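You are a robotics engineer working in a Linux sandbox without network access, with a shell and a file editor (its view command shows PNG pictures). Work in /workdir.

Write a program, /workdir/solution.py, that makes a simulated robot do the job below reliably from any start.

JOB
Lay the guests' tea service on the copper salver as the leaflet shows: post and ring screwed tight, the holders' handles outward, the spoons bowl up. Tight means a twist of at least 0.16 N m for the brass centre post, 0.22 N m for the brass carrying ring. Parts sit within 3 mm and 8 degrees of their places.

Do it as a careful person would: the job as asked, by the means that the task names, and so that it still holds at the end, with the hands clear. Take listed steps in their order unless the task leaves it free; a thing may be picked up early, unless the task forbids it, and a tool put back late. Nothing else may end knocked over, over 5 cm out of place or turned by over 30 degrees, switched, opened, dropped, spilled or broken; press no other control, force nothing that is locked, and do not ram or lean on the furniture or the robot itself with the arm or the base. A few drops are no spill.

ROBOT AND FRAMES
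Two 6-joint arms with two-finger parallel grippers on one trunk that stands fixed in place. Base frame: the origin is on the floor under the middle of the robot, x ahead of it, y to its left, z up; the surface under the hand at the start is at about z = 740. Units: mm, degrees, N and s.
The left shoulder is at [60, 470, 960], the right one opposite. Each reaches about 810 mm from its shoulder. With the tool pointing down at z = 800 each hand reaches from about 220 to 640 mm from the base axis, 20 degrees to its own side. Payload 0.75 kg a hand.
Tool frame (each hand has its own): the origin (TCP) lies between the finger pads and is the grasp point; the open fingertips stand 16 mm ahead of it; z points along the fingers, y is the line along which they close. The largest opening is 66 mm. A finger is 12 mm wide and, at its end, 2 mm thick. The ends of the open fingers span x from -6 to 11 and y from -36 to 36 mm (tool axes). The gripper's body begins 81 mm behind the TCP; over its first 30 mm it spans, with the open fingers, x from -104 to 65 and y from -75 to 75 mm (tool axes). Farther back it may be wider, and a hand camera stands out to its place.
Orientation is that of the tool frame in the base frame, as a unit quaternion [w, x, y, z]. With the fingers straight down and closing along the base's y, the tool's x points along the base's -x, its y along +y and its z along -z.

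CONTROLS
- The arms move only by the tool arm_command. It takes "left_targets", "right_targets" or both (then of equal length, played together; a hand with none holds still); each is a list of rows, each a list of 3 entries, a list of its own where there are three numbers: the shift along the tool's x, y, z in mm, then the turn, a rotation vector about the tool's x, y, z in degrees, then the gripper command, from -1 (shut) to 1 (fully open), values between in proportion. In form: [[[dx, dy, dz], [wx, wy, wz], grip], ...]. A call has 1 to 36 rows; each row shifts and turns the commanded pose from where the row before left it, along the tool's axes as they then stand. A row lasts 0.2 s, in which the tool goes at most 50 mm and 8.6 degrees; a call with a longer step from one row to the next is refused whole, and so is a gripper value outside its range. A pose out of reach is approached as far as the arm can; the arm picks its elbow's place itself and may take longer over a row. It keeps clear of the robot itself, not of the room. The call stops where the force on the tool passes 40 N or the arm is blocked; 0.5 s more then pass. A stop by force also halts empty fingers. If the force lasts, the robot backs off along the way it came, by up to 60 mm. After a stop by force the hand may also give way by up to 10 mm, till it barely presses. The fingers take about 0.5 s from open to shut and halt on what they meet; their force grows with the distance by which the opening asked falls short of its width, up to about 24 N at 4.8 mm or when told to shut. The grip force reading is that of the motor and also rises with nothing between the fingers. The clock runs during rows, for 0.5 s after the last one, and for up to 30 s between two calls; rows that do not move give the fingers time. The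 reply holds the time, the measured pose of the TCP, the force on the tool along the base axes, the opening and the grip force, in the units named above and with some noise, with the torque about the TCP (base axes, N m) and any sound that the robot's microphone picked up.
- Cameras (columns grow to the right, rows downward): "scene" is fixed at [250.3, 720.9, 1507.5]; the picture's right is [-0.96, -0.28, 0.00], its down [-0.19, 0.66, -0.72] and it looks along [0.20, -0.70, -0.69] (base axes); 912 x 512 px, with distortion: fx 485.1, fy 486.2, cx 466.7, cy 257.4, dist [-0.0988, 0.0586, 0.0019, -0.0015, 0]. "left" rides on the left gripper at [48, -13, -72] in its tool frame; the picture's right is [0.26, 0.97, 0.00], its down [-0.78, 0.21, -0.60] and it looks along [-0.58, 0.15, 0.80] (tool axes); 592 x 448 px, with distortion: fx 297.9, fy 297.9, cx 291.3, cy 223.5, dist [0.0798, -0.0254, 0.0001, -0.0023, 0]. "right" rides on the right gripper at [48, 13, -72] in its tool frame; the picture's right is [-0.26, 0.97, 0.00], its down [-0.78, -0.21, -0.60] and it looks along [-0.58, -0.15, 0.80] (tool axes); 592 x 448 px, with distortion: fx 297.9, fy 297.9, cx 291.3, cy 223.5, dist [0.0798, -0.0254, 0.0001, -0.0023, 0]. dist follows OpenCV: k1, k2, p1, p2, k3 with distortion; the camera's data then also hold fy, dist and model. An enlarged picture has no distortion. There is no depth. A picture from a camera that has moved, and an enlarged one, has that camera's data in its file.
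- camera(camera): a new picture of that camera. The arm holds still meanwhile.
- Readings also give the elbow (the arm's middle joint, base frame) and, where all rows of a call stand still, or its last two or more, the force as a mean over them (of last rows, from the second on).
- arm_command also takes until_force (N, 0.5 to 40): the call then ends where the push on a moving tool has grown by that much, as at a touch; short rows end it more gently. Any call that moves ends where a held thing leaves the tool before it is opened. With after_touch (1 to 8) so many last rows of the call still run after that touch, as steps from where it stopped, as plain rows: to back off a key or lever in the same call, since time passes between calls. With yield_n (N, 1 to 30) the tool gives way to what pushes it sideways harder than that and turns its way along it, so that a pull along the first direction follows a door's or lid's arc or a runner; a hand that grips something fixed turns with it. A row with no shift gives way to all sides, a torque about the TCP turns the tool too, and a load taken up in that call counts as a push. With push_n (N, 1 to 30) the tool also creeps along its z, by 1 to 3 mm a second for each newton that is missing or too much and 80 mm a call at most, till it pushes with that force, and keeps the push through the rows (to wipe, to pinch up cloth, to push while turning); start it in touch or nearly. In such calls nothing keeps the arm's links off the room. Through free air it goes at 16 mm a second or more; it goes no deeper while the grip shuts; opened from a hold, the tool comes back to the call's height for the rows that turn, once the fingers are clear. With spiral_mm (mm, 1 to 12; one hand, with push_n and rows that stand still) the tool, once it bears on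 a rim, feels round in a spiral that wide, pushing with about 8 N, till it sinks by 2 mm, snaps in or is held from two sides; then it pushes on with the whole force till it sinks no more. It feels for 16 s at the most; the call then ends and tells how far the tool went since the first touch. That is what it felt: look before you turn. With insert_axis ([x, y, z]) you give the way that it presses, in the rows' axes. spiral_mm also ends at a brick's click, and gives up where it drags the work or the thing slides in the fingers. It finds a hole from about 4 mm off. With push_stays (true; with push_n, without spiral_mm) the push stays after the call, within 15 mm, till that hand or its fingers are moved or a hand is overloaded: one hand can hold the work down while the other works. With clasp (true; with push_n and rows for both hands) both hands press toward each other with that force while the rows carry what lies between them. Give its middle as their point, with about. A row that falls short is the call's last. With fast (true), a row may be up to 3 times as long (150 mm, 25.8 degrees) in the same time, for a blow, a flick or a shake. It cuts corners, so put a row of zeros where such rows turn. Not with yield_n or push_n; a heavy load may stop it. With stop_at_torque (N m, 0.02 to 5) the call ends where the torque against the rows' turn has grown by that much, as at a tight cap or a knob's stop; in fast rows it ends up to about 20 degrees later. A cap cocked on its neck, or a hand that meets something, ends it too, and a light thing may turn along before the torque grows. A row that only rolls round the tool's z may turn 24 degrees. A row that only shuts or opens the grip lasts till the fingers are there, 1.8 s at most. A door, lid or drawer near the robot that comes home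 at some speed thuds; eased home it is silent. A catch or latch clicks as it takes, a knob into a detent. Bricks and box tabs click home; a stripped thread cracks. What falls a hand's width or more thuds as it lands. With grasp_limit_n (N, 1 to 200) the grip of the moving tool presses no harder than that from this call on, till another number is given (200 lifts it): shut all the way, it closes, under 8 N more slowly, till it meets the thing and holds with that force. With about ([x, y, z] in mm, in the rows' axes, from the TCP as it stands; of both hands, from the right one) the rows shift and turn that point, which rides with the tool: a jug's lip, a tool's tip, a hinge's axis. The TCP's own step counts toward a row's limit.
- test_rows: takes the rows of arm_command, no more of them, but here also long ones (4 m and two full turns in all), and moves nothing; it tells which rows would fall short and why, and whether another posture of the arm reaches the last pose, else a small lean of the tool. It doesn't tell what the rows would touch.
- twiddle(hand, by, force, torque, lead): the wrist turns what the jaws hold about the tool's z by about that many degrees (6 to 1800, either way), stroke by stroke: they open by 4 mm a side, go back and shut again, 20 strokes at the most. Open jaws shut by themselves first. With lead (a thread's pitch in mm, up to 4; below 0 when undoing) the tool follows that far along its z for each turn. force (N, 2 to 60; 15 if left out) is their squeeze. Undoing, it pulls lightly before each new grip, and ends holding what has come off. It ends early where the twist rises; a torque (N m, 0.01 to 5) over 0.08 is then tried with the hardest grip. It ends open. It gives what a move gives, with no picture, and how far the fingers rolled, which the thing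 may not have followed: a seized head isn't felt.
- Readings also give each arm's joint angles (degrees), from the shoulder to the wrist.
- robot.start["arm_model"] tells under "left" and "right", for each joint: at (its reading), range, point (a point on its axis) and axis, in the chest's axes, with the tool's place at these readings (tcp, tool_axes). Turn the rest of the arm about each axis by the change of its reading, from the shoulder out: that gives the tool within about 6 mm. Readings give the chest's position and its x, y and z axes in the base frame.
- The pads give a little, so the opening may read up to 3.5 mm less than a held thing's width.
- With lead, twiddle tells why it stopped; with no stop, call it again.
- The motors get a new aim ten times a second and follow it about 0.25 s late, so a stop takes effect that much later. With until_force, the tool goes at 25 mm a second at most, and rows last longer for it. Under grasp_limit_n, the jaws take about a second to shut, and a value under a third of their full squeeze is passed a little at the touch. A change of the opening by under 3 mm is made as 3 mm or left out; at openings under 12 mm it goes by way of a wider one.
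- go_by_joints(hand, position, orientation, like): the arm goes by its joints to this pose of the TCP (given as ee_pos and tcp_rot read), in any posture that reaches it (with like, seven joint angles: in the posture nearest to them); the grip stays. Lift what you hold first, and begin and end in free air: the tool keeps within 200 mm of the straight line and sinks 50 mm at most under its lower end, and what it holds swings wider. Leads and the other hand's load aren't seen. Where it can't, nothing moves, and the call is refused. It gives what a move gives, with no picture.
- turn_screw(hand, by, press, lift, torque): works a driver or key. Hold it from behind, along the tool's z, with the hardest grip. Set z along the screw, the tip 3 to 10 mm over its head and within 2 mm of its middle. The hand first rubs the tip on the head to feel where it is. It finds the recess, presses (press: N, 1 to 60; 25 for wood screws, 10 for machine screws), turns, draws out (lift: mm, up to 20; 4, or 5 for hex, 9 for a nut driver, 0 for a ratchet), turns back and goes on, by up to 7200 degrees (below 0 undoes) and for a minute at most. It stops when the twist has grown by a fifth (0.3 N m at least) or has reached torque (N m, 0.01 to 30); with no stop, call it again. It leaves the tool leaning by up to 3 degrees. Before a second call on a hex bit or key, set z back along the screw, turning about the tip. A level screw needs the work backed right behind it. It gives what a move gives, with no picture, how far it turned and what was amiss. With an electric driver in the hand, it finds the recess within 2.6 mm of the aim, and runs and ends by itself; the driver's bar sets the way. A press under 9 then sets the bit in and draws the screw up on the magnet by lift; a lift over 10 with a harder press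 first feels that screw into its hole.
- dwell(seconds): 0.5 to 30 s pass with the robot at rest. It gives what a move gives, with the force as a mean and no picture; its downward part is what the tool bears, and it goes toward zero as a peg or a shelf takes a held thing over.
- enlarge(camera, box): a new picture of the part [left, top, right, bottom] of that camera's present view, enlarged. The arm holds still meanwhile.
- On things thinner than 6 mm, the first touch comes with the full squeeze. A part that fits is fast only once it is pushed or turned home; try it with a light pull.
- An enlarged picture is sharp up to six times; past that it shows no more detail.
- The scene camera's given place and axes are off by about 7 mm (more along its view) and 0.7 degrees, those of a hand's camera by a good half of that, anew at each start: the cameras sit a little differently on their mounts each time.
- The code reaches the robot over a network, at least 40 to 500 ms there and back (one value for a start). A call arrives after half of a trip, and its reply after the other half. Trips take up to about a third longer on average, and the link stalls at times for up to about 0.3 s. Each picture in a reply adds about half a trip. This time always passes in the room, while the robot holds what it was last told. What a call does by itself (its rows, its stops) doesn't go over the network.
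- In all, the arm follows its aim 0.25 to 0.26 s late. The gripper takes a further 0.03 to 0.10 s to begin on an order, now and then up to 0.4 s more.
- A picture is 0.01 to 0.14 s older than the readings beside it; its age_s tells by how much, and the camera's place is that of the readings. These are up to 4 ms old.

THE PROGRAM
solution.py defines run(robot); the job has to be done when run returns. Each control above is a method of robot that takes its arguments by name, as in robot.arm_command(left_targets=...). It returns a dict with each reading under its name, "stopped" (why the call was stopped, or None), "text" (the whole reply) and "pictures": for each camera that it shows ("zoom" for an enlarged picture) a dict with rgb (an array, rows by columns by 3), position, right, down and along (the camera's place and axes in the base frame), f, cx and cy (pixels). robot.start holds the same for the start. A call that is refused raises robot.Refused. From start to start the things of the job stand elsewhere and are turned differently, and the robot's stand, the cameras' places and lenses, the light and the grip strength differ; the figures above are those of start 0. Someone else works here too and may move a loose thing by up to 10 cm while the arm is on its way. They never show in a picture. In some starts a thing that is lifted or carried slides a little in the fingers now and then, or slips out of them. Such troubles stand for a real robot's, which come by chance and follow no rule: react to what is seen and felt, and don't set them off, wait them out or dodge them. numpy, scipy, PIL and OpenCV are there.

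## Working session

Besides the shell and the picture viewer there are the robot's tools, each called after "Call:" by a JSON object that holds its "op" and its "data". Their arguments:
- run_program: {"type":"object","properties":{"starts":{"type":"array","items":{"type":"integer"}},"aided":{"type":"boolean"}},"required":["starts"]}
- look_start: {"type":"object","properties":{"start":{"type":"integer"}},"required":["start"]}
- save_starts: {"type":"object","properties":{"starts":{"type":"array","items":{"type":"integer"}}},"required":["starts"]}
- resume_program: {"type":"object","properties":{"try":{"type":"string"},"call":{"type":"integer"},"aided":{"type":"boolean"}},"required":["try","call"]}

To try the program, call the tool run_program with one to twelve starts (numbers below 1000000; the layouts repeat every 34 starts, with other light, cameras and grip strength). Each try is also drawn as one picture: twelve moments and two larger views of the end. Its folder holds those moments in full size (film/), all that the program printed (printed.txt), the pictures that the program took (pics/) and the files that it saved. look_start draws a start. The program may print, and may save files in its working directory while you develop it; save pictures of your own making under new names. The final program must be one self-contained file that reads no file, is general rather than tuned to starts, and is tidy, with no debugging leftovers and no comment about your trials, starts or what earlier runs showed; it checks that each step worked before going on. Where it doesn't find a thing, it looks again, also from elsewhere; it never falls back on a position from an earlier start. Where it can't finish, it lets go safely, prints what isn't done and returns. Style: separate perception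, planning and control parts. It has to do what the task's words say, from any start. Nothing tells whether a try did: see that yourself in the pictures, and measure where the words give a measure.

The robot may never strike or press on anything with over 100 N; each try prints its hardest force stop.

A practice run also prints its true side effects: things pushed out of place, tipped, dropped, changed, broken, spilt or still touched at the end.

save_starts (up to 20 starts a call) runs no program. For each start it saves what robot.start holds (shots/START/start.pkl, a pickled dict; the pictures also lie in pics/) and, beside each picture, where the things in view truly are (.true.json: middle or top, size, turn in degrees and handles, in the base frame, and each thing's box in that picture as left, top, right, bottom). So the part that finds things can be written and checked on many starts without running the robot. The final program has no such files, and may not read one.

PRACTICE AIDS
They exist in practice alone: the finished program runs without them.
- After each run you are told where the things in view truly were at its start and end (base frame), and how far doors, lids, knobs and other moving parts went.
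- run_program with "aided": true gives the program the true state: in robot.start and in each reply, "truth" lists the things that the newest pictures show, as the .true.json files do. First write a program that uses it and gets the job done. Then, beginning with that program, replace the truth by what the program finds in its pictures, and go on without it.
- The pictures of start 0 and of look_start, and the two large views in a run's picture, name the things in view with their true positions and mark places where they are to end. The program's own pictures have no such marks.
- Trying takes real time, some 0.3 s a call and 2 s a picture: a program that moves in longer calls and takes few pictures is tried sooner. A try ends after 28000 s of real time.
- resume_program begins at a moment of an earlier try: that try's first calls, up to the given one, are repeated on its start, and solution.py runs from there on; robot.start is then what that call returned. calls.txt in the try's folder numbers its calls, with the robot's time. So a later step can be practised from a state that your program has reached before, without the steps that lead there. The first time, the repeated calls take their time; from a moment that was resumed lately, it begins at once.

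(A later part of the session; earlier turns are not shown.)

```bash
cd /workdir; cat dev/o1.txt; ps aux | grep python | head; ls -la src dev
```

```text
post 35 0.0; dish 23 0.0; ring 304 0.1; holder 1802 1.6; glass 47 0.0; lid 67 0.0; spoon 210 0.1; 
15 [535. 170.]:  |pos 0R~4.4(w28,35°) 0L0.0(w28,0°) |dis 0L0.3(w18,15°) |rin 0L~7.6(w40,60°) 0L0.1(w40,0°) |hol 0L6.1(w3,35°) 3L1.2(w56,35°) 1L0.5(w56,15°) 2L0.4(w56,10°) |gla 0L2.2(w57,20°) 3L0.5(w57,10°) 1L0.3(w57,10°) 2L1.2(w42,60°) |lid 0L0.6(w13,25°) 3R0.7(w13,52°) 1R~4.1(w13,5°) 1L0.0(w13,5°) 2R0.8(w13,52°) |spo 0L8.7(w5,52°) 1R~10.9(w5,52°) 1L1.4(w5,5°) 3R~8.2(w5,52°) 3L2.8(w5,20°) 2:NONE 28 s
agent     3123  0.0  0.0   4320  2692 ?        S    03:18   0:00 grep python
dev:
total 6592
drwxr-xr-x 3 agent agent    4096 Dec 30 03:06 .
drwxr-xr-x 9 agent agent    4096 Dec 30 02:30 ..
drwxr-xr-x 2 agent agent    4096 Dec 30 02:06 __pycache__
-rw-r--r-- 1 agent agent    1141 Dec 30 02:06 cal2.pkl
-rw-r--r-- 1 agent agent     549 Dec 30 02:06 cal2.py
-rw-r--r-- 1 agent agent   76301 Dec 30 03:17 core.py
-rw-r--r-- 1 agent agent    1956 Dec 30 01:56 d1.py
-rw-r--r-- 1 agent agent     911 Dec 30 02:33 dbg.py
-rw-r--r-- 1 agent agent    8506 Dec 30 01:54 edges.py
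-rw-r--r-- 1 agent agent 4798839 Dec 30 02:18 f1.pkl
-rw-r--r-- 1 agent agent    1340 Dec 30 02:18 f1.py
-rw-r--r-- 1 agent agent    1116 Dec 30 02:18 f2.py
-rw-r--r-- 1 agent agent     783 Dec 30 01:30 geo.py
-rw-r--r-- 1 agent agent    1759 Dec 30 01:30 kin.py
-rw-r--r-- 1 agent agent    1373 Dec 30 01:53 m1.py
-rw-r--r-- 1 agent agent    1120 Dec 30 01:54 m2.pkl
-rw-r--r-- 1 agent agent     818 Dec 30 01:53 m2.py
-rw-r--r-- 1 agent agent  865873 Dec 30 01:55 m3.pkl
-rw-r--r-- 1 agent agent    1059 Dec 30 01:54 m3.py
-rw-r--r-- 1 agent agent  865997 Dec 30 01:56 m4.pkl
-rw-r--r-- 1 agent agent     878 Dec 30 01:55 m4.py
-rw-r--r-- 1 agent agent    1422 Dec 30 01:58 m5.py
-rw-r--r-- 1 agent agent    1310 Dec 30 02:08 m6.py
-rw-r--r-- 1 agent agent     460 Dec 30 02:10 m7.py
-rw-r--r-- 1 agent agent     526 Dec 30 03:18 o1.txt
-rw-r--r-- 1 agent agent    1849 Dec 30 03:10 o2.txt
-rw-r--r-- 1 agent agent    3287 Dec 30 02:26 p1.py
-rw-r--r-- 1 agent agent     728 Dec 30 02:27 p2.py
-rw-r--r-- 1 agent agent    1788 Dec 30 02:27 p3.py
-rw-r--r-- 1 agent agent    2489 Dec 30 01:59 rig.py
-rw-r--r-- 1 agent agent    1425 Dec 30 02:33 t1.py
-rw-r--r-- 1 agent agent     732 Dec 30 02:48 t2.py
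-rw-r--r-- 1 agent agent    2573 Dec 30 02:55 t3.py
-rw-r--r-- 1 agent agent    2109 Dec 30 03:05 t4.py
-rw-r--r-- 1 agent agent     797 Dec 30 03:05 t5.py

src:
total 92
drwxr-xr-x 2 agent agent  4096 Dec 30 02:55 .
drwxr-xr-x 9 agent agent  4096 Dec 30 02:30 ..
-rw-r--r-- 1 agent agent  7082 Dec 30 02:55 a_geometry.py
-rw-r--r-- 1 agent agent 17437 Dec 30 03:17 b_models.py
-rw-r--r-- 1 agent agent 25750 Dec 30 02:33 c_perception.py
-rw-r--r-- 1 agent agent 26032 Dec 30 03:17 d_planning.py
```

```bash
cd /workdir; cat src/a_geometry.py src/b_models.py
```

```text
"""Lays the tea service on the copper salver, in the order of the leaflet.

The parts of the program: geometry, the models of the things, perception (edge fitting in the hand cameras, which
also calibrates the arms), planning (grasps, set-downs and paths), control (the soft arms) and the job itself.
Lengths are in mm and angles in radians; a pose is a 4 x 4 matrix in the robot's base frame.
"""
import functools
import itertools

import cv2
import numpy as np
from scipy.spatial import ConvexHull, cKDTree
from scipy.spatial.transform import Rotation

# ======================================================================================================================
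# Geometry
# ======================================================================================================================

DEG = np.pi / 180
X, Y, Z = 0, 1, 2
UP = np.array([0.0, 0.0, 1.0])


def turn(axis, angle):
    """Pose(s) turned about one of the coordinate axes."""
    angle = np.asarray(angle, float)
    i, j = (axis + 1) % 3, (axis + 2) % 3
    pose = np.zeros(angle.shape + (4, 4))
    pose[..., axis, axis] = pose[..., 3, 3] = 1
    pose[..., i, i] = pose[..., j, j] = np.cos(angle)
    pose[..., j, i] = np.sin(angle)
    pose[..., i, j] = -np.sin(angle)
    return pose


def shift(x=0.0, y=0.0, z=0.0):
    """Pose(s) shifted along the coordinate axes."""
    offset = np.stack(np.broadcast_arrays(x, y, z), -1)
    pose = np.tile(np.eye(4), offset.shape[:-1] + (1, 1))
    pose[..., :3, 3] = offset
    return pose


def to_pose(step):
    """Pose(s) from a shift and a rotation vector, six numbers each."""
    step = np.asarray(step, float)
    pose = shift(step[..., 0], step[..., 1], step[..., 2])
    pose[..., :3, :3] = Rotation.from_rotvec(step[..., 3:].reshape(-1, 3)).as_matrix().reshape(step.shape[:-1] + (3, 3))
    return pose


def to_step(pose):
    """The inverse of to_pose."""
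    spin = Rotation.from_matrix(pose[..., :3, :3].reshape(-1, 3, 3)).as_rotvec().reshape(pose.shape[:-2] + (3,))
    return np.concatenate([pose[..., :3, 3], spin], -1)


def inverse(pose):
    back = np.zeros_like(pose)
    back[..., :3, :3] = np.swapaxes(pose[..., :3, :3], -1, -2)
    back[..., :3, 3:] = -back[..., :3, :3] @ pose[..., :3, 3:]
    back[..., 3, 3] = 1
    return back


def carry(pose, points):
    """One point, or rows of points, moved by the pose(s)."""
    points = np.asarray(points)
    if points.ndim == 1:
        return pose[..., :3, :3] @ points + pose[..., :3, 3]
    return points @ np.swapaxes(pose[..., :3, :3], -1, -2) + pose[..., None, :3, 3]


def turned_about(point, spin):
    """The motion(s) that turn by a rotation vector about a point."""
    motion = to_pose(np.concatenate([np.zeros_like(spin), spin], -1))
    motion[..., :3, 3] = point - (motion[..., :3, :3] @ np.asarray(point, float)[..., None])[..., 0]
    return motion


def norm(vectors):
    return np.sqrt(np.sum(np.square(vectors), -1))


def unit(vectors):
    return vectors / (norm(vectors)[..., None] + 1e-12)


def wrap(angle, period=2 * np.pi):
    return (angle + period / 2) % period - period / 2


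def tilt_of(pose):
    return np.arccos(np.clip(pose[..., 2, 2], -1, 1))


def yaw_of(pose):
    return np.arctan2(pose[..., 1, 0], pose[..., 0, 0])


def grid(*ranges):
    """All combinations of the values, as one flat array for each range."""
    return [axis.ravel() for axis in np.meshgrid(*ranges, indexing="ij")]


def circle(count):
    return np.arange(count) * 2 * np.pi / count


def sparse(points, spacing):
    """One of the points from each cell of a grid."""
    return points[np.unique(np.round(points / spacing), axis=0, return_index=True)[1]]


# The arm: waist, shoulder, elbow, forearm roll, wrist pitch, wrist roll.
SIDE = {"left": 1, "right": -1}
SHOULDER = {hand: np.array([60.0, 470.0 * side, 960.0]) for hand, side in SIDE.items()}
ELBOW_OFFSET, UPPER_ARM, FOREARM, HAND_LENGTH = 59.55, 300.0, 300.0, 199.7
UPPER_SPAN, UPPER_CRANK = np.hypot(ELBOW_OFFSET, UPPER_ARM), np.arctan2(ELBOW_OFFSET, UPPER_ARM)
FULL_OPENING, FINGERTIP = 66.0, 16.0
CAMERA_MOUNT = {
    "left": shift(48.3, -12.8, -72.05) @ turn(Z, -104.86 * DEG) @ turn(X, 36.61 * DEG) @ turn(Z, np.pi),
    "right": shift(48.3, 12.8, -72.67) @ turn(Z, -75.14 * DEG) @ turn(X, 36.61 * DEG) @ turn(Z, np.pi),
}


def joint_frames(hand, q):
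    """The frames of the six joints and that of the tool."""
    waist = shift(*SHOULDER[hand]) @ turn(Z, q[..., 0])
    shoulder = waist @ turn(Y, q[..., 1])
    elbow = shoulder @ shift(ELBOW_OFFSET, 0, UPPER_ARM) @ turn(Y, q[..., 2])
    forearm = elbow @ shift(z=FOREARM) @ turn(Z, q[..., 3])
    wrist = forearm @ turn(Y, q[..., 4])
    roll = wrist @ turn(Z, q[..., 5])
    return waist, shoulder, elbow, forearm, wrist, roll, roll @ shift(z=HAND_LENGTH)


def tool_pose(hand, q):
    return joint_frames(hand, q)[-1]


def joint_axes(frames):
    """A point on each joint's axis, and the direction of that axis."""
    points = np.stack([frame[..., :3, 3] for frame in frames[:6]], -2)
    return points, np.stack([frame[..., :3, axis] for frame, axis in zip(frames, (Z, Y, Y, Z, Y, Z))], -2)


def jacobian(hand, q, point):
    """How a point that rides with the tool shifts, and how the tool turns, for each joint's motion."""
    points, axes = joint_axes(joint_frames(hand, q))
    return np.vstack([np.cross(axes, point - points).T, axes.T])


def weight_torques(hand, q):
    """The torque (N m) that the arm's own weight puts on each joint."""
    frames = joint_frames(hand, q)
    points, axes = joint_axes(frames)
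    loads = ((0.8, points[..., 1:3, :].mean(-2), 2), (0.8, points[..., 2:4, :].mean(-2), 3),
             (0.9, carry(frames[-1], [-12.0, 0.0, -110.0]), 6))
    torques = np.zeros(q.shape)
    for mass, centre, joints in loads:
        levers = np.cross(centre[..., None, :] - points, -9.81e-3 * mass * UP)
        torques[..., :joints] += np.sum(levers * axes, -1)[..., :joints]
    return torques


def wrist_of(pose):
    return pose[..., :3, 3] - HAND_LENGTH * pose[..., :3, 2]


def joints_for(hand, pose):
    """The joint angles for the tool pose(s), elbow up; NaN where the arm is too short."""
    reach = wrist_of(pose) - SHOULDER[hand]
    cosine = (np.sum(reach ** 2, -1) - UPPER_SPAN ** 2 - FOREARM ** 2) / (2 * UPPER_SPAN * FOREARM)
    bend = np.arccos(np.where(np.abs(cosine) < 1, cosine, np.nan))
    waist = np.arctan2(reach[..., 1], reach[..., 0])
    shoulder = (np.arctan2(norm(reach[..., :2]), reach[..., 2]) - UPPER_CRANK
                - np.arctan2(FOREARM * np.sin(bend), UPPER_SPAN + FOREARM * cosine))
    return with_wrist(waist, shoulder, bend + UPPER_CRANK, pose)


def with_wrist(waist, shoulder, elbow, pose):
    """All six joint angles, the last three chosen to give the tool the pose's orientation."""
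    rest = turn(Y, -shoulder - elbow) @ turn(Z, -waist) @ pose
    return np.stack(np.broadcast_arrays(waist, shoulder, elbow, np.arctan2(rest[..., 1, 2], rest[..., 0, 2]),
                                        tilt_of(rest), np.arctan2(rest[..., 2, 1], -rest[..., 2, 0])), -1)


# ======================================================================================================================
# Models of the things and of the gripper
# ======================================================================================================================

TABLE_Z, MAT_Z = 740.0, 752.0
MAT_EXTENT = np.array([[-149.0, -359.0], [168.4, 357.4]])      # in the mat's frame, whose origin is under the salver
LEAFLET_FOOT, LEAFLET_SPAN = 198.0, (-260.0, 345.0)            # the strip behind the mat in which the leaflet leans
SALVER_RADIUS, SALVER_FLOOR = 126.0, 4.0
EDGE_SPACING = 1.5


class Piece:
    """A turned piece: its profile (radius, height) runs from below, round the outside, to the top."""

    def __init__(self, profile, place=np.eye(4), solid=True, clarity=1.0, crease=25 * DEG):
        self.profile, self.place = np.array(profile, float), place
        self.solid, self.clarity, self.crease = solid, clarity, crease
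        self.steps = np.diff(self.profile, axis=0)
        self.normals = unit(np.column_stack([self.steps[:, 1], -self.steps[:, 0]]))

    def rims(self):
        """Samples of its circular edges: point, tangent, the normals of both faces, whether sharp, clarity."""
        linear, rows = self.place[:3, :3], []
        for (radius, height), below, above in zip(self.profile[1:-1], self.normals[:-1], self.normals[1:]):
            angle = circle(max(10, int(2 * np.pi * radius * norm(linear[:, 0]) / EDGE_SPACING)))
            out = np.column_stack([np.cos(angle), np.sin(angle), 0 * angle])
            faces = [(out * across + UP * along) @ np.linalg.inv(linear) for across, along in (below, above)]
            sharp = np.full(len(angle), below @ above < np.cos(self.crease))
            rows.append(np.column_stack([carry(self.place, out * radius + UP * height), np.cross(UP, out) @ linear.T,
                                         *faces, sharp, np.full(len(angle), self.clarity)]))
        return rows

    def flanks(self):
        """Samples along its sides, whose outline depends on the view: radius, height, direction, side, clarity."""
        rows = []
        for start, step in zip(self.profile, self.steps):
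            count = int(round(norm(step) / EDGE_SPACING)) if abs(step[1]) > 0.01 else 0
            rows += [(*(start + step * (i + 0.5) / count), *step, side, self.clarity)
                     for i in range(count) for side in (-1, 1)]
        return np.array(rows).reshape(-1, 6)

    def skin(self, spacing):
        points = []
        for start, step in zip(self.profile, self.steps):
            for radius, height in np.linspace(start, start + step, int(norm(step) / spacing) + 1, endpoint=False):
                angle = circle(int(2 * np.pi * radius / spacing) + 2)
                points.append(np.column_stack([radius * np.cos(angle), radius * np.sin(angle), height + 0 * angle]))
        return carry(self.place, np.vstack(points + [[[0, 0, self.profile[-1, 1]]]]))


def rod(start, end, radius):
    """A round bar in the x-z plane."""
    dx, dz = np.subtract(end, start)
    return Piece([(radius, 0), (radius, np.hypot(dx, dz))], shift(start[0], 0, start[1]) @ turn(Y, np.arctan2(dx, dz)))


def line(start, end, faces=(UP, UP), sharp=True, spacing=EDGE_SPACING):
    """Samples of a straight edge, in the form of Piece.rims."""
    start, end = np.array(start, float), np.array(end, float)
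    points = np.linspace(start, end, max(2, int(norm(end - start) / spacing)))
    return np.column_stack([points, np.tile([*unit(end - start), *faces[0], *faces[1], sharp, 1], (len(points), 1))])


class Shape:
    """The edges that a rigid thing shows to a camera, and what it hides from it."""

    def __init__(self, pieces=(), lines=()):
        self.pieces = list(pieces)
        self.rims = np.vstack([rows for piece in self.pieces for rows in piece.rims()] + list(lines))
        self.places = np.array([piece.place for piece in self.pieces]).reshape(-1, 4, 4)
        self.backs = np.linalg.inv(self.places)
        flanks = [np.insert(piece.flanks(), 0, i, 1) for i, piece in enumerate(self.pieces)]
        self.flanks = np.vstack(flanks + [np.zeros((0, 7))])
        self.cones = np.array([(i, *(start - 0.15 * normal), *step) for i, piece in enumerate(self.pieces) if piece.solid
                               for start, step, normal in zip(piece.profile, piece.steps, piece.normals)]).reshape(-1, 5)
        self.centre = (self.rims[:, :3].min(0) + self.rims[:, :3].max(0)) / 2
        self.radius = norm(self.rims[:, :3] - self.centre).max() + 1

    def edges(self, eye, spacing):
        """The edge samples that are seen from the eye, about `spacing` apart: points, tangents, clarity."""
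        rims, flanks = (rows[(np.arange(len(rows)) * 0.618034) % 1 < EDGE_SPACING / spacing]
                        for rows in (self.rims, self.flanks))
        first, second = (np.sum(rims[:, i:i + 3] * (eye - rims[:, :3]), 1) > 0 for i in (6, 9))
        rims = rims[(first != second) | (first & (rims[:, 12] > 0))]
        index = flanks[:, 0].astype(int)
        radius, height, widening, rise, side, clarity = flanks[:, 1:].T
        local = carry(self.backs, eye)[index]
        cosine = (radius + widening / rise * (local[:, 2] - height)) / (norm(local[:, :2]) + 1e-9)
        angle = np.arctan2(local[:, 1], local[:, 0]) + side * np.arccos(np.clip(cosine, -1, 1))
        points, tangents = (np.einsum("nij,nj->ni", self.places[index, :3, :3],
                                      np.column_stack([r * np.cos(angle), r * np.sin(angle), z]))
                            for r, z in ((radius, height), (widening, rise)))
        outline = np.column_stack([points + self.places[index, :3, 3], tangents, clarity])[np.abs(cosine) < 1]
        samples = np.vstack([rims[:, [0, 1, 2, 3, 4, 5, 13]], outline])
        return samples[~self.hides(samples[:, :3], eye)]

    def hides(self, points, eye):
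        """Whether the thing stands between the eye and each of the points."""
        rays = points - eye
        nearest = np.clip(rays @ (self.centre - eye) / np.sum(rays ** 2, 1), 0, 1)
        hidden = norm(eye + nearest[:, None] * rays - self.centre) < self.radius
        if not hidden.any():
            return hidden
        index = self.cones[:, 0].astype(int)
        radius, height, widening, rise = self.cones[:, 1:].T
        rise = np.where(np.abs(rise) < 1e-3, 1e-3, rise)
        ex, ey, ez = carry(self.backs, eye)[index].T
        dx, dy, dz = (rays[hidden] @ self.backs[index, axis, :3].T for axis in (X, Y, Z))
        at_eye, growth = radius + widening / rise * (ez - height), widening / rise * dz
        a, b = dx * dx + dy * dy - growth ** 2 + 1e-12, dx * ex + dy * ey - at_eye * growth
        square = b * b - a * (ex * ex + ey * ey - at_eye ** 2)
        root, end, hit = np.sqrt(np.maximum(square, 0)), 1 - 0.8 / norm(rays[hidden])[:, None], False
        for along in ((-b - root) / a, (-b + root) / a):
            level = (ez + along * dz - height) / rise
            hit = hit | ((square > 0) & (level >= 0) & (level <= 1) & (along > 0) & (along < end)).any(1)
        hidden[hidden] = hit
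        return hidden


class Blocks:
    """A body made of convex blocks, each given by its corners."""

    def __init__(self, blocks):
        self.corners = np.vstack(blocks).astype(float)
        hulls = [ConvexHull(block) for block in blocks]
        self.faces = [np.unique(hull.equations.round(4), axis=0).astype(np.float32) for hull in hulls]
        self.triangles = np.vstack([hull.points[hull.simplices] for hull in hulls])

    def contains(self, points, margin=0.0):
        return np.any([(points @ faces[:, :3].T + faces[:, 3]).max(1) < margin for faces in self.faces], 0)

    def hides(self, points, eye, margin):
        hidden = np.zeros(len(points), bool)
        for faces in self.faces:
            rate = (points - eye) @ faces[:, :3].T
            crossing = (margin - faces[:, :3] @ eye - faces[:, 3]) / np.where(rate == 0, 1e-9, rate)
            enters, leaves = np.where(rate < 0, crossing, 0).max(1), np.where(rate >= 0, crossing, 1).min(1)
            hidden |= np.maximum(enters, 0) < np.minimum(leaves, 1)
        return hidden

    def skin(self, spacing):
        """Points on its surface, the corners among them."""
        points = []
        for triangle in self.triangles:
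            count = int(norm(triangle - np.roll(triangle, 1, 0)).max() / spacing * 2) + 2
            a, b = grid(np.arange(count + 1), np.arange(count + 1))
            points.append(np.column_stack([a, b, count - a - b])[a + b <= count] @ triangle / count)
        points = np.vstack(points)
        return np.vstack([self.corners, sparse(points[~self.contains(points, -0.5)], spacing)])


def box(xs, ys, zs):
    return np.column_stack(grid(xs, ys, zs))


# The finger on the +y side, with y counted from half the opening. Sections: z, least and most x, least and most y.
FINGER_SECTIONS = np.array([(16, -1.6, 8.5, 0.3, 2.3), (-20, -14.2, 16, 3.9, 17.3), (-37, -21, 20, 5.4, 24),
                            (-45, -28, 28, 6, 26), (-55, -29, 29, 7, 26), (-60, -21, 21, 7, 26), (-75, -20, 20, 7, 26)])
FINGER = Blocks([np.vstack([box(row[1:3], row[3:], row[:1]) for row in FINGER_SECTIONS[a:b]])
                 for a, b in ((0, 3), (2, 6), (5, 7))])
FINGER_OUTLINE = [(16, 17.33, -20), (8.46, 2.28, 16), (8.46, 0.57, 16), (-1.54, 0.57, 16), (-20.9, 5.82, -40)]
GRIPPER_BODY = {hand: Blocks([
    box((-18, 18), (-75, 75), (-98, -74)), box((-30, 30), (-75, 75), (-101, -95)), box((-38, 15), (-22, 22), (-135, -88)),
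    box((18, 45), (-9 * side, -18 * side), (-89, -81)),
    np.array([(x, y * side, z) for x, z in ((54, -69), (65, -81), (52, -93), (41, -80)) for y in (-4, -24)]),
    np.array([(x, y, z) for x, z in ((-101, -95), (-111, -117), (-76, -139), (-38, -139), (-38, -116)) for y in (-23, 23)]),
    np.vstack([box((-42, 42), (-20, 20), (-225, -133)), box((-20, 20), (-42, 42), (-225, -133))])])
    for hand, side in SIDE.items()}
FINGER_SKIN, BODY_SKIN = FINGER.skin(5.5), {hand: body.skin(12) for hand, body in GRIPPER_BODY.items()}
FOREARM_SKIN = Piece([(28, -200), (28, 0)]).skin(25)


def on_finger(points, opening):
    """Points of the tool frame, in the frame of the finger on their side."""
    folded = points.copy()
    folded[..., 1] = np.abs(folded[..., 1]) - opening / 2
    return folded


def fingers_hide(points, eye, opening, margin):
    return np.any([FINGER.hides(points * flip - [0, opening / 2, 0], eye * flip - [0, opening / 2, 0], margin)
                   for flip in np.array([[1, 1, 1], [1, -1, 1]])], 0)


def fingers_shape(opening):
    outlines = [np.add(FINGER_OUTLINE, [0, opening / 2, 0]) * [1, side, 1] for side in (1, -1)]
    return Shape(lines=[line(a, b, (-UP, -UP)) for outline in outlines for a, b in zip(outline, outline[1:])])


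class Site:
    """A place to pinch a thing: the point between the pads, the width, and the ways that the fingers may close.

    `headings` are the directions of the closing line about the thing's axis. `depth` tells how far the fingertips pass
    the point, and `aside` where it lies along the tool's x. `hold` is the cost of an insecure grip, and `swivel` that of
    each radian the tool leans. The grip may come out wider by `slack`, as on a curved wall, and the open fingers have
    `spare` more room than the width.
    """

    def __init__(self, point, width, headings=(0.0,), depth=11.0, hold=0.0, swivel=0.5, aside=3.0, slack=0.0, spare=16.0):
        self.point, self.width, self.headings, self.depth = np.array(point, float), width, headings, depth
        self.hold, self.swivel, self.aside, self.slack = hold, swivel, aside, slack
        self.opening = min(width + spare, FULL_OPENING)


class Kind:
    """A kind of part. `rests` are its leans when it lies loose, and `period` the turn that maps it onto itself."""

    def __init__(self, name, count, pieces, sites, rests, period=0.0, lines=(), bulk=None):
        self.name, self.count, self.sites, self.rests, self.period = name, count, sites, rests, period
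        self.shape = Shape(pieces, lines)
        self.skin, self.fine_skin = (np.vstack([piece.skin(step) for piece in bulk or pieces]) for step in (4.5, 1.8))
        hull = ConvexHull(self.skin)
        self.hull, self.faces = self.skin[hull.vertices], hull.equations[::4]
        self.height = self.skin[:, 2].max()
        self.templates = {}


def make_mat():
    (x0, y0), (x1, y1) = MAT_EXTENT
    corners, lines = np.array([(x0, y0, 0), (x1, y0, 0), (x1, y1, 0), (x0, y1, 0), (x0, y0, 0)]), []
    for a, b in zip(corners, corners[1:]):
        out, down = unit(np.cross(b - a, UP)), (TABLE_Z - MAT_Z) * UP
        lines += [line(a, b, (UP, out), False), line(a + down, b + down, (-UP, out), False)]
    return Shape([Piece([(0, 0), (11, 0), (11, 32), (4.6, 32), (4.6, 2)], place) for place in STANDS], lines)


def make_salver():
    pieces = [Piece([(0, 0), (120, 0), (126, 13.6), (123, 13.6), (118, 4), (0, 4)]),
              Piece([(17, 4), (16, 4), (14, 12), (4, 12), (4, 21), (3, 22), (0, 22)])]
    pieces += [Piece([(25, 0), (24, 0), (24, 7), (22, 7), (21, 0)], seat) for seat in SEATS]
    return Shape(pieces + [Piece([(8.5, 0), (7.5, 0), (7.5, 40), (6.2, 40), (5.2, 20)], tube) for tube in TUBES])


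def make_holder():
    body = [(0, 0), (20, 0), (20, 10), (28, 10), (28, 42)]
    bends = [(28, 17), (44, 17.8), (48.3, 22), (48.3, 35), (44.3, 40), (28, 39.8)]
    handle = [rod(a, b, 2.4) for a, b in zip(bends, bends[1:])]
    walls = [Site([26.7 * np.cos(a), 26.7 * np.sin(a), 37], 2.6, [a, a + np.pi], 6, 1.5, 1.0, slack=3.0, spare=13)
             for a in np.outer([1, -1], [90, 120, 135, 145, 150, 155, 160]).ravel() * DEG]
    return Kind("holder", 4, [Piece(body + [(26.3, 42), (25.4, 40.7), (25.4, 12.5), (0, 12.5)])] + handle,
                [Site((0, 0, 31), 56, circle(24)), Site((0, 0, 36), 56, circle(24), 6, 0.4)] + walls, (0, 90, 180), 2 * np.pi,
                bulk=[Piece(body + [(25.4, 42)])] + handle)


def make_glass():
    body = [(0, 0), (17.5, 0), (22.4, 6), (24.4, 17), (20.5, 45.5), (21, 55.5), (24.8, 71.6), (28.5, 86)]
    band = Piece([(27.0, 81.6), (27.4, 81.5), (28.5, 86), (28.1, 86.1), (27.0, 81.6), (27.4, 81.5)], crease=np.pi)
    return Kind("glass", 4, [Piece(body, solid=False, clarity=0.35, crease=np.pi), band],
                [Site((0, 0, 82), 57, depth=12, swivel=1.5), Site((0, 0, 50), 41.5, depth=9, hold=0.7, swivel=0.2)],
                (0, 86, 180), bulk=[Piece(body + [(27, 86)])])


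def make_lid():
    profile = [(0, 0), (24, 0), (24, 5.9), (29, 5.9), (29, 7.4), (22, 14.2), (13, 18.6), (3.5, 21), (6.4, 24.9),
               (6.4, 32.9), (2.2, 37), (0, 37)]
    return Kind("lid", 4, [Piece(profile)], [Site((0, 0, 29), 12.8, depth=6),
                                             Site((0, 0, 6.6), 58, depth=4, hold=1.5)], (0, 131))


def make_post():
    profile = [(0, 0), (13.5, 0), (12.6, 12), (8, 12), (6, 18), (6, 66), (14, 66), (14, 82), (4, 82), (4, 123), (3, 124),
               (0, 124)]
    return Kind("post", 1, [Piece(profile)], [Site((0, 0, 74), 28, aside=0)], (0, 90))


def make_ring():
    angle = np.arange(14) * np.pi / 6
    hoop = Piece(np.column_stack([16.8 + 3.3 * np.cos(angle), 3.3 * np.sin(angle)]), shift(z=33) @ turn(X, np.pi / 2),
                 crease=np.pi)
    sites = [Site((0, 0, 33), 40.2, (0, np.pi), depth, hold, aside=aside)
             for depth, hold, aside in ((12, 0, 0), (20, 0.4, 0), (3, 1, 1), (3, 1, 6))]
    return Kind("ring", 1, [Piece([(0, 0), (11, 0), (9, 12), (4.8, 16), (0, 16)]), hoop], sites, (0, 99), np.pi)


def make_dish():
    outside, tube = [(0, 0), (26, 0), (33.7, 6.6), (38, 22)], [(9, 2), (9, 34), (4.6, 34), (4.6, 1)]
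    return Kind("dish", 1, [Piece(outside + [(36.9, 22), (32.7, 7.5), (25.2, 2)] + tube)],
                [Site((0, 0, 27), 18, depth=8)], (0, 158))


def make_spoon():
    angle = np.linspace(-np.pi / 2, np.pi / 2, 11)
    bowl = Piece(np.column_stack([9.5 * np.cos(angle), 90 + 15 * np.sin(angle)]), np.diag([1, 0.25, 1, 1]), crease=np.pi)
    stem = [(3.6, 0), (4, 28), (2.3, 76)]
    lines = [line((sx * r0, sy * 1.25, z0), (sx * r1, sy * 1.25, z1), ((sx, 0, 0), (0, sy, 0)), False)
             for (r0, z0), (r1, z1) in zip(stem, stem[1:]) for sx in (1, -1) for sy in (1, -1)]
    flat = (np.pi / 2, -np.pi / 2)
    sites = [Site((0, 0, 90), 4.8, flat, 10, spare=27), Site((0, 0, 92), 4.8, flat, 5, 1.0, spare=27),
             Site((0, 0, 90), 19, (0, np.pi), 1, 6.0)]
    return Kind("spoon", 4, [bowl], sites, (0, 90), np.pi,
                lines, [bowl, Piece(stem, np.diag([1, 0.3, 1, 1]))])


STANDS = shift(144.6, -135.0 - 42.0 * np.arange(4))
SEATS = turn(Z, circle(4)) @ shift(80, 0, SALVER_FLOOR)
TUBES = turn(Z, circle(4) + np.pi / 4) @ shift(94, 0, SALVER_FLOOR) @ turn(Z, np.pi / 2)
MAT, SALVER = make_mat(), make_salver()
MAT_SKIN, SALVER_SKIN = (np.vstack([piece.skin(4.5) for piece in shape.pieces]) for shape in (MAT, SALVER))
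SALVER_SKIN = SALVER_SKIN[SALVER_SKIN[:, 2] > SALVER_FLOOR + 1]
SPOON_SPIN = 0.0        # the leaflet turns the hollow of each bowl along a radius of the salver
POST, DISH, RING, HOLDER = make_post(), make_dish(), make_ring(), make_holder()
GLASS, LID, SPOON = make_glass(), make_lid(), make_spoon()
KINDS = (POST, DISH, RING, HOLDER, GLASS, LID, SPOON)
HANDLE_EDGES = np.array([(x, y, 40, 1, 0, 0, 1) for x in np.arange(30, 48) for y in (-2.4, 2.4)])
```

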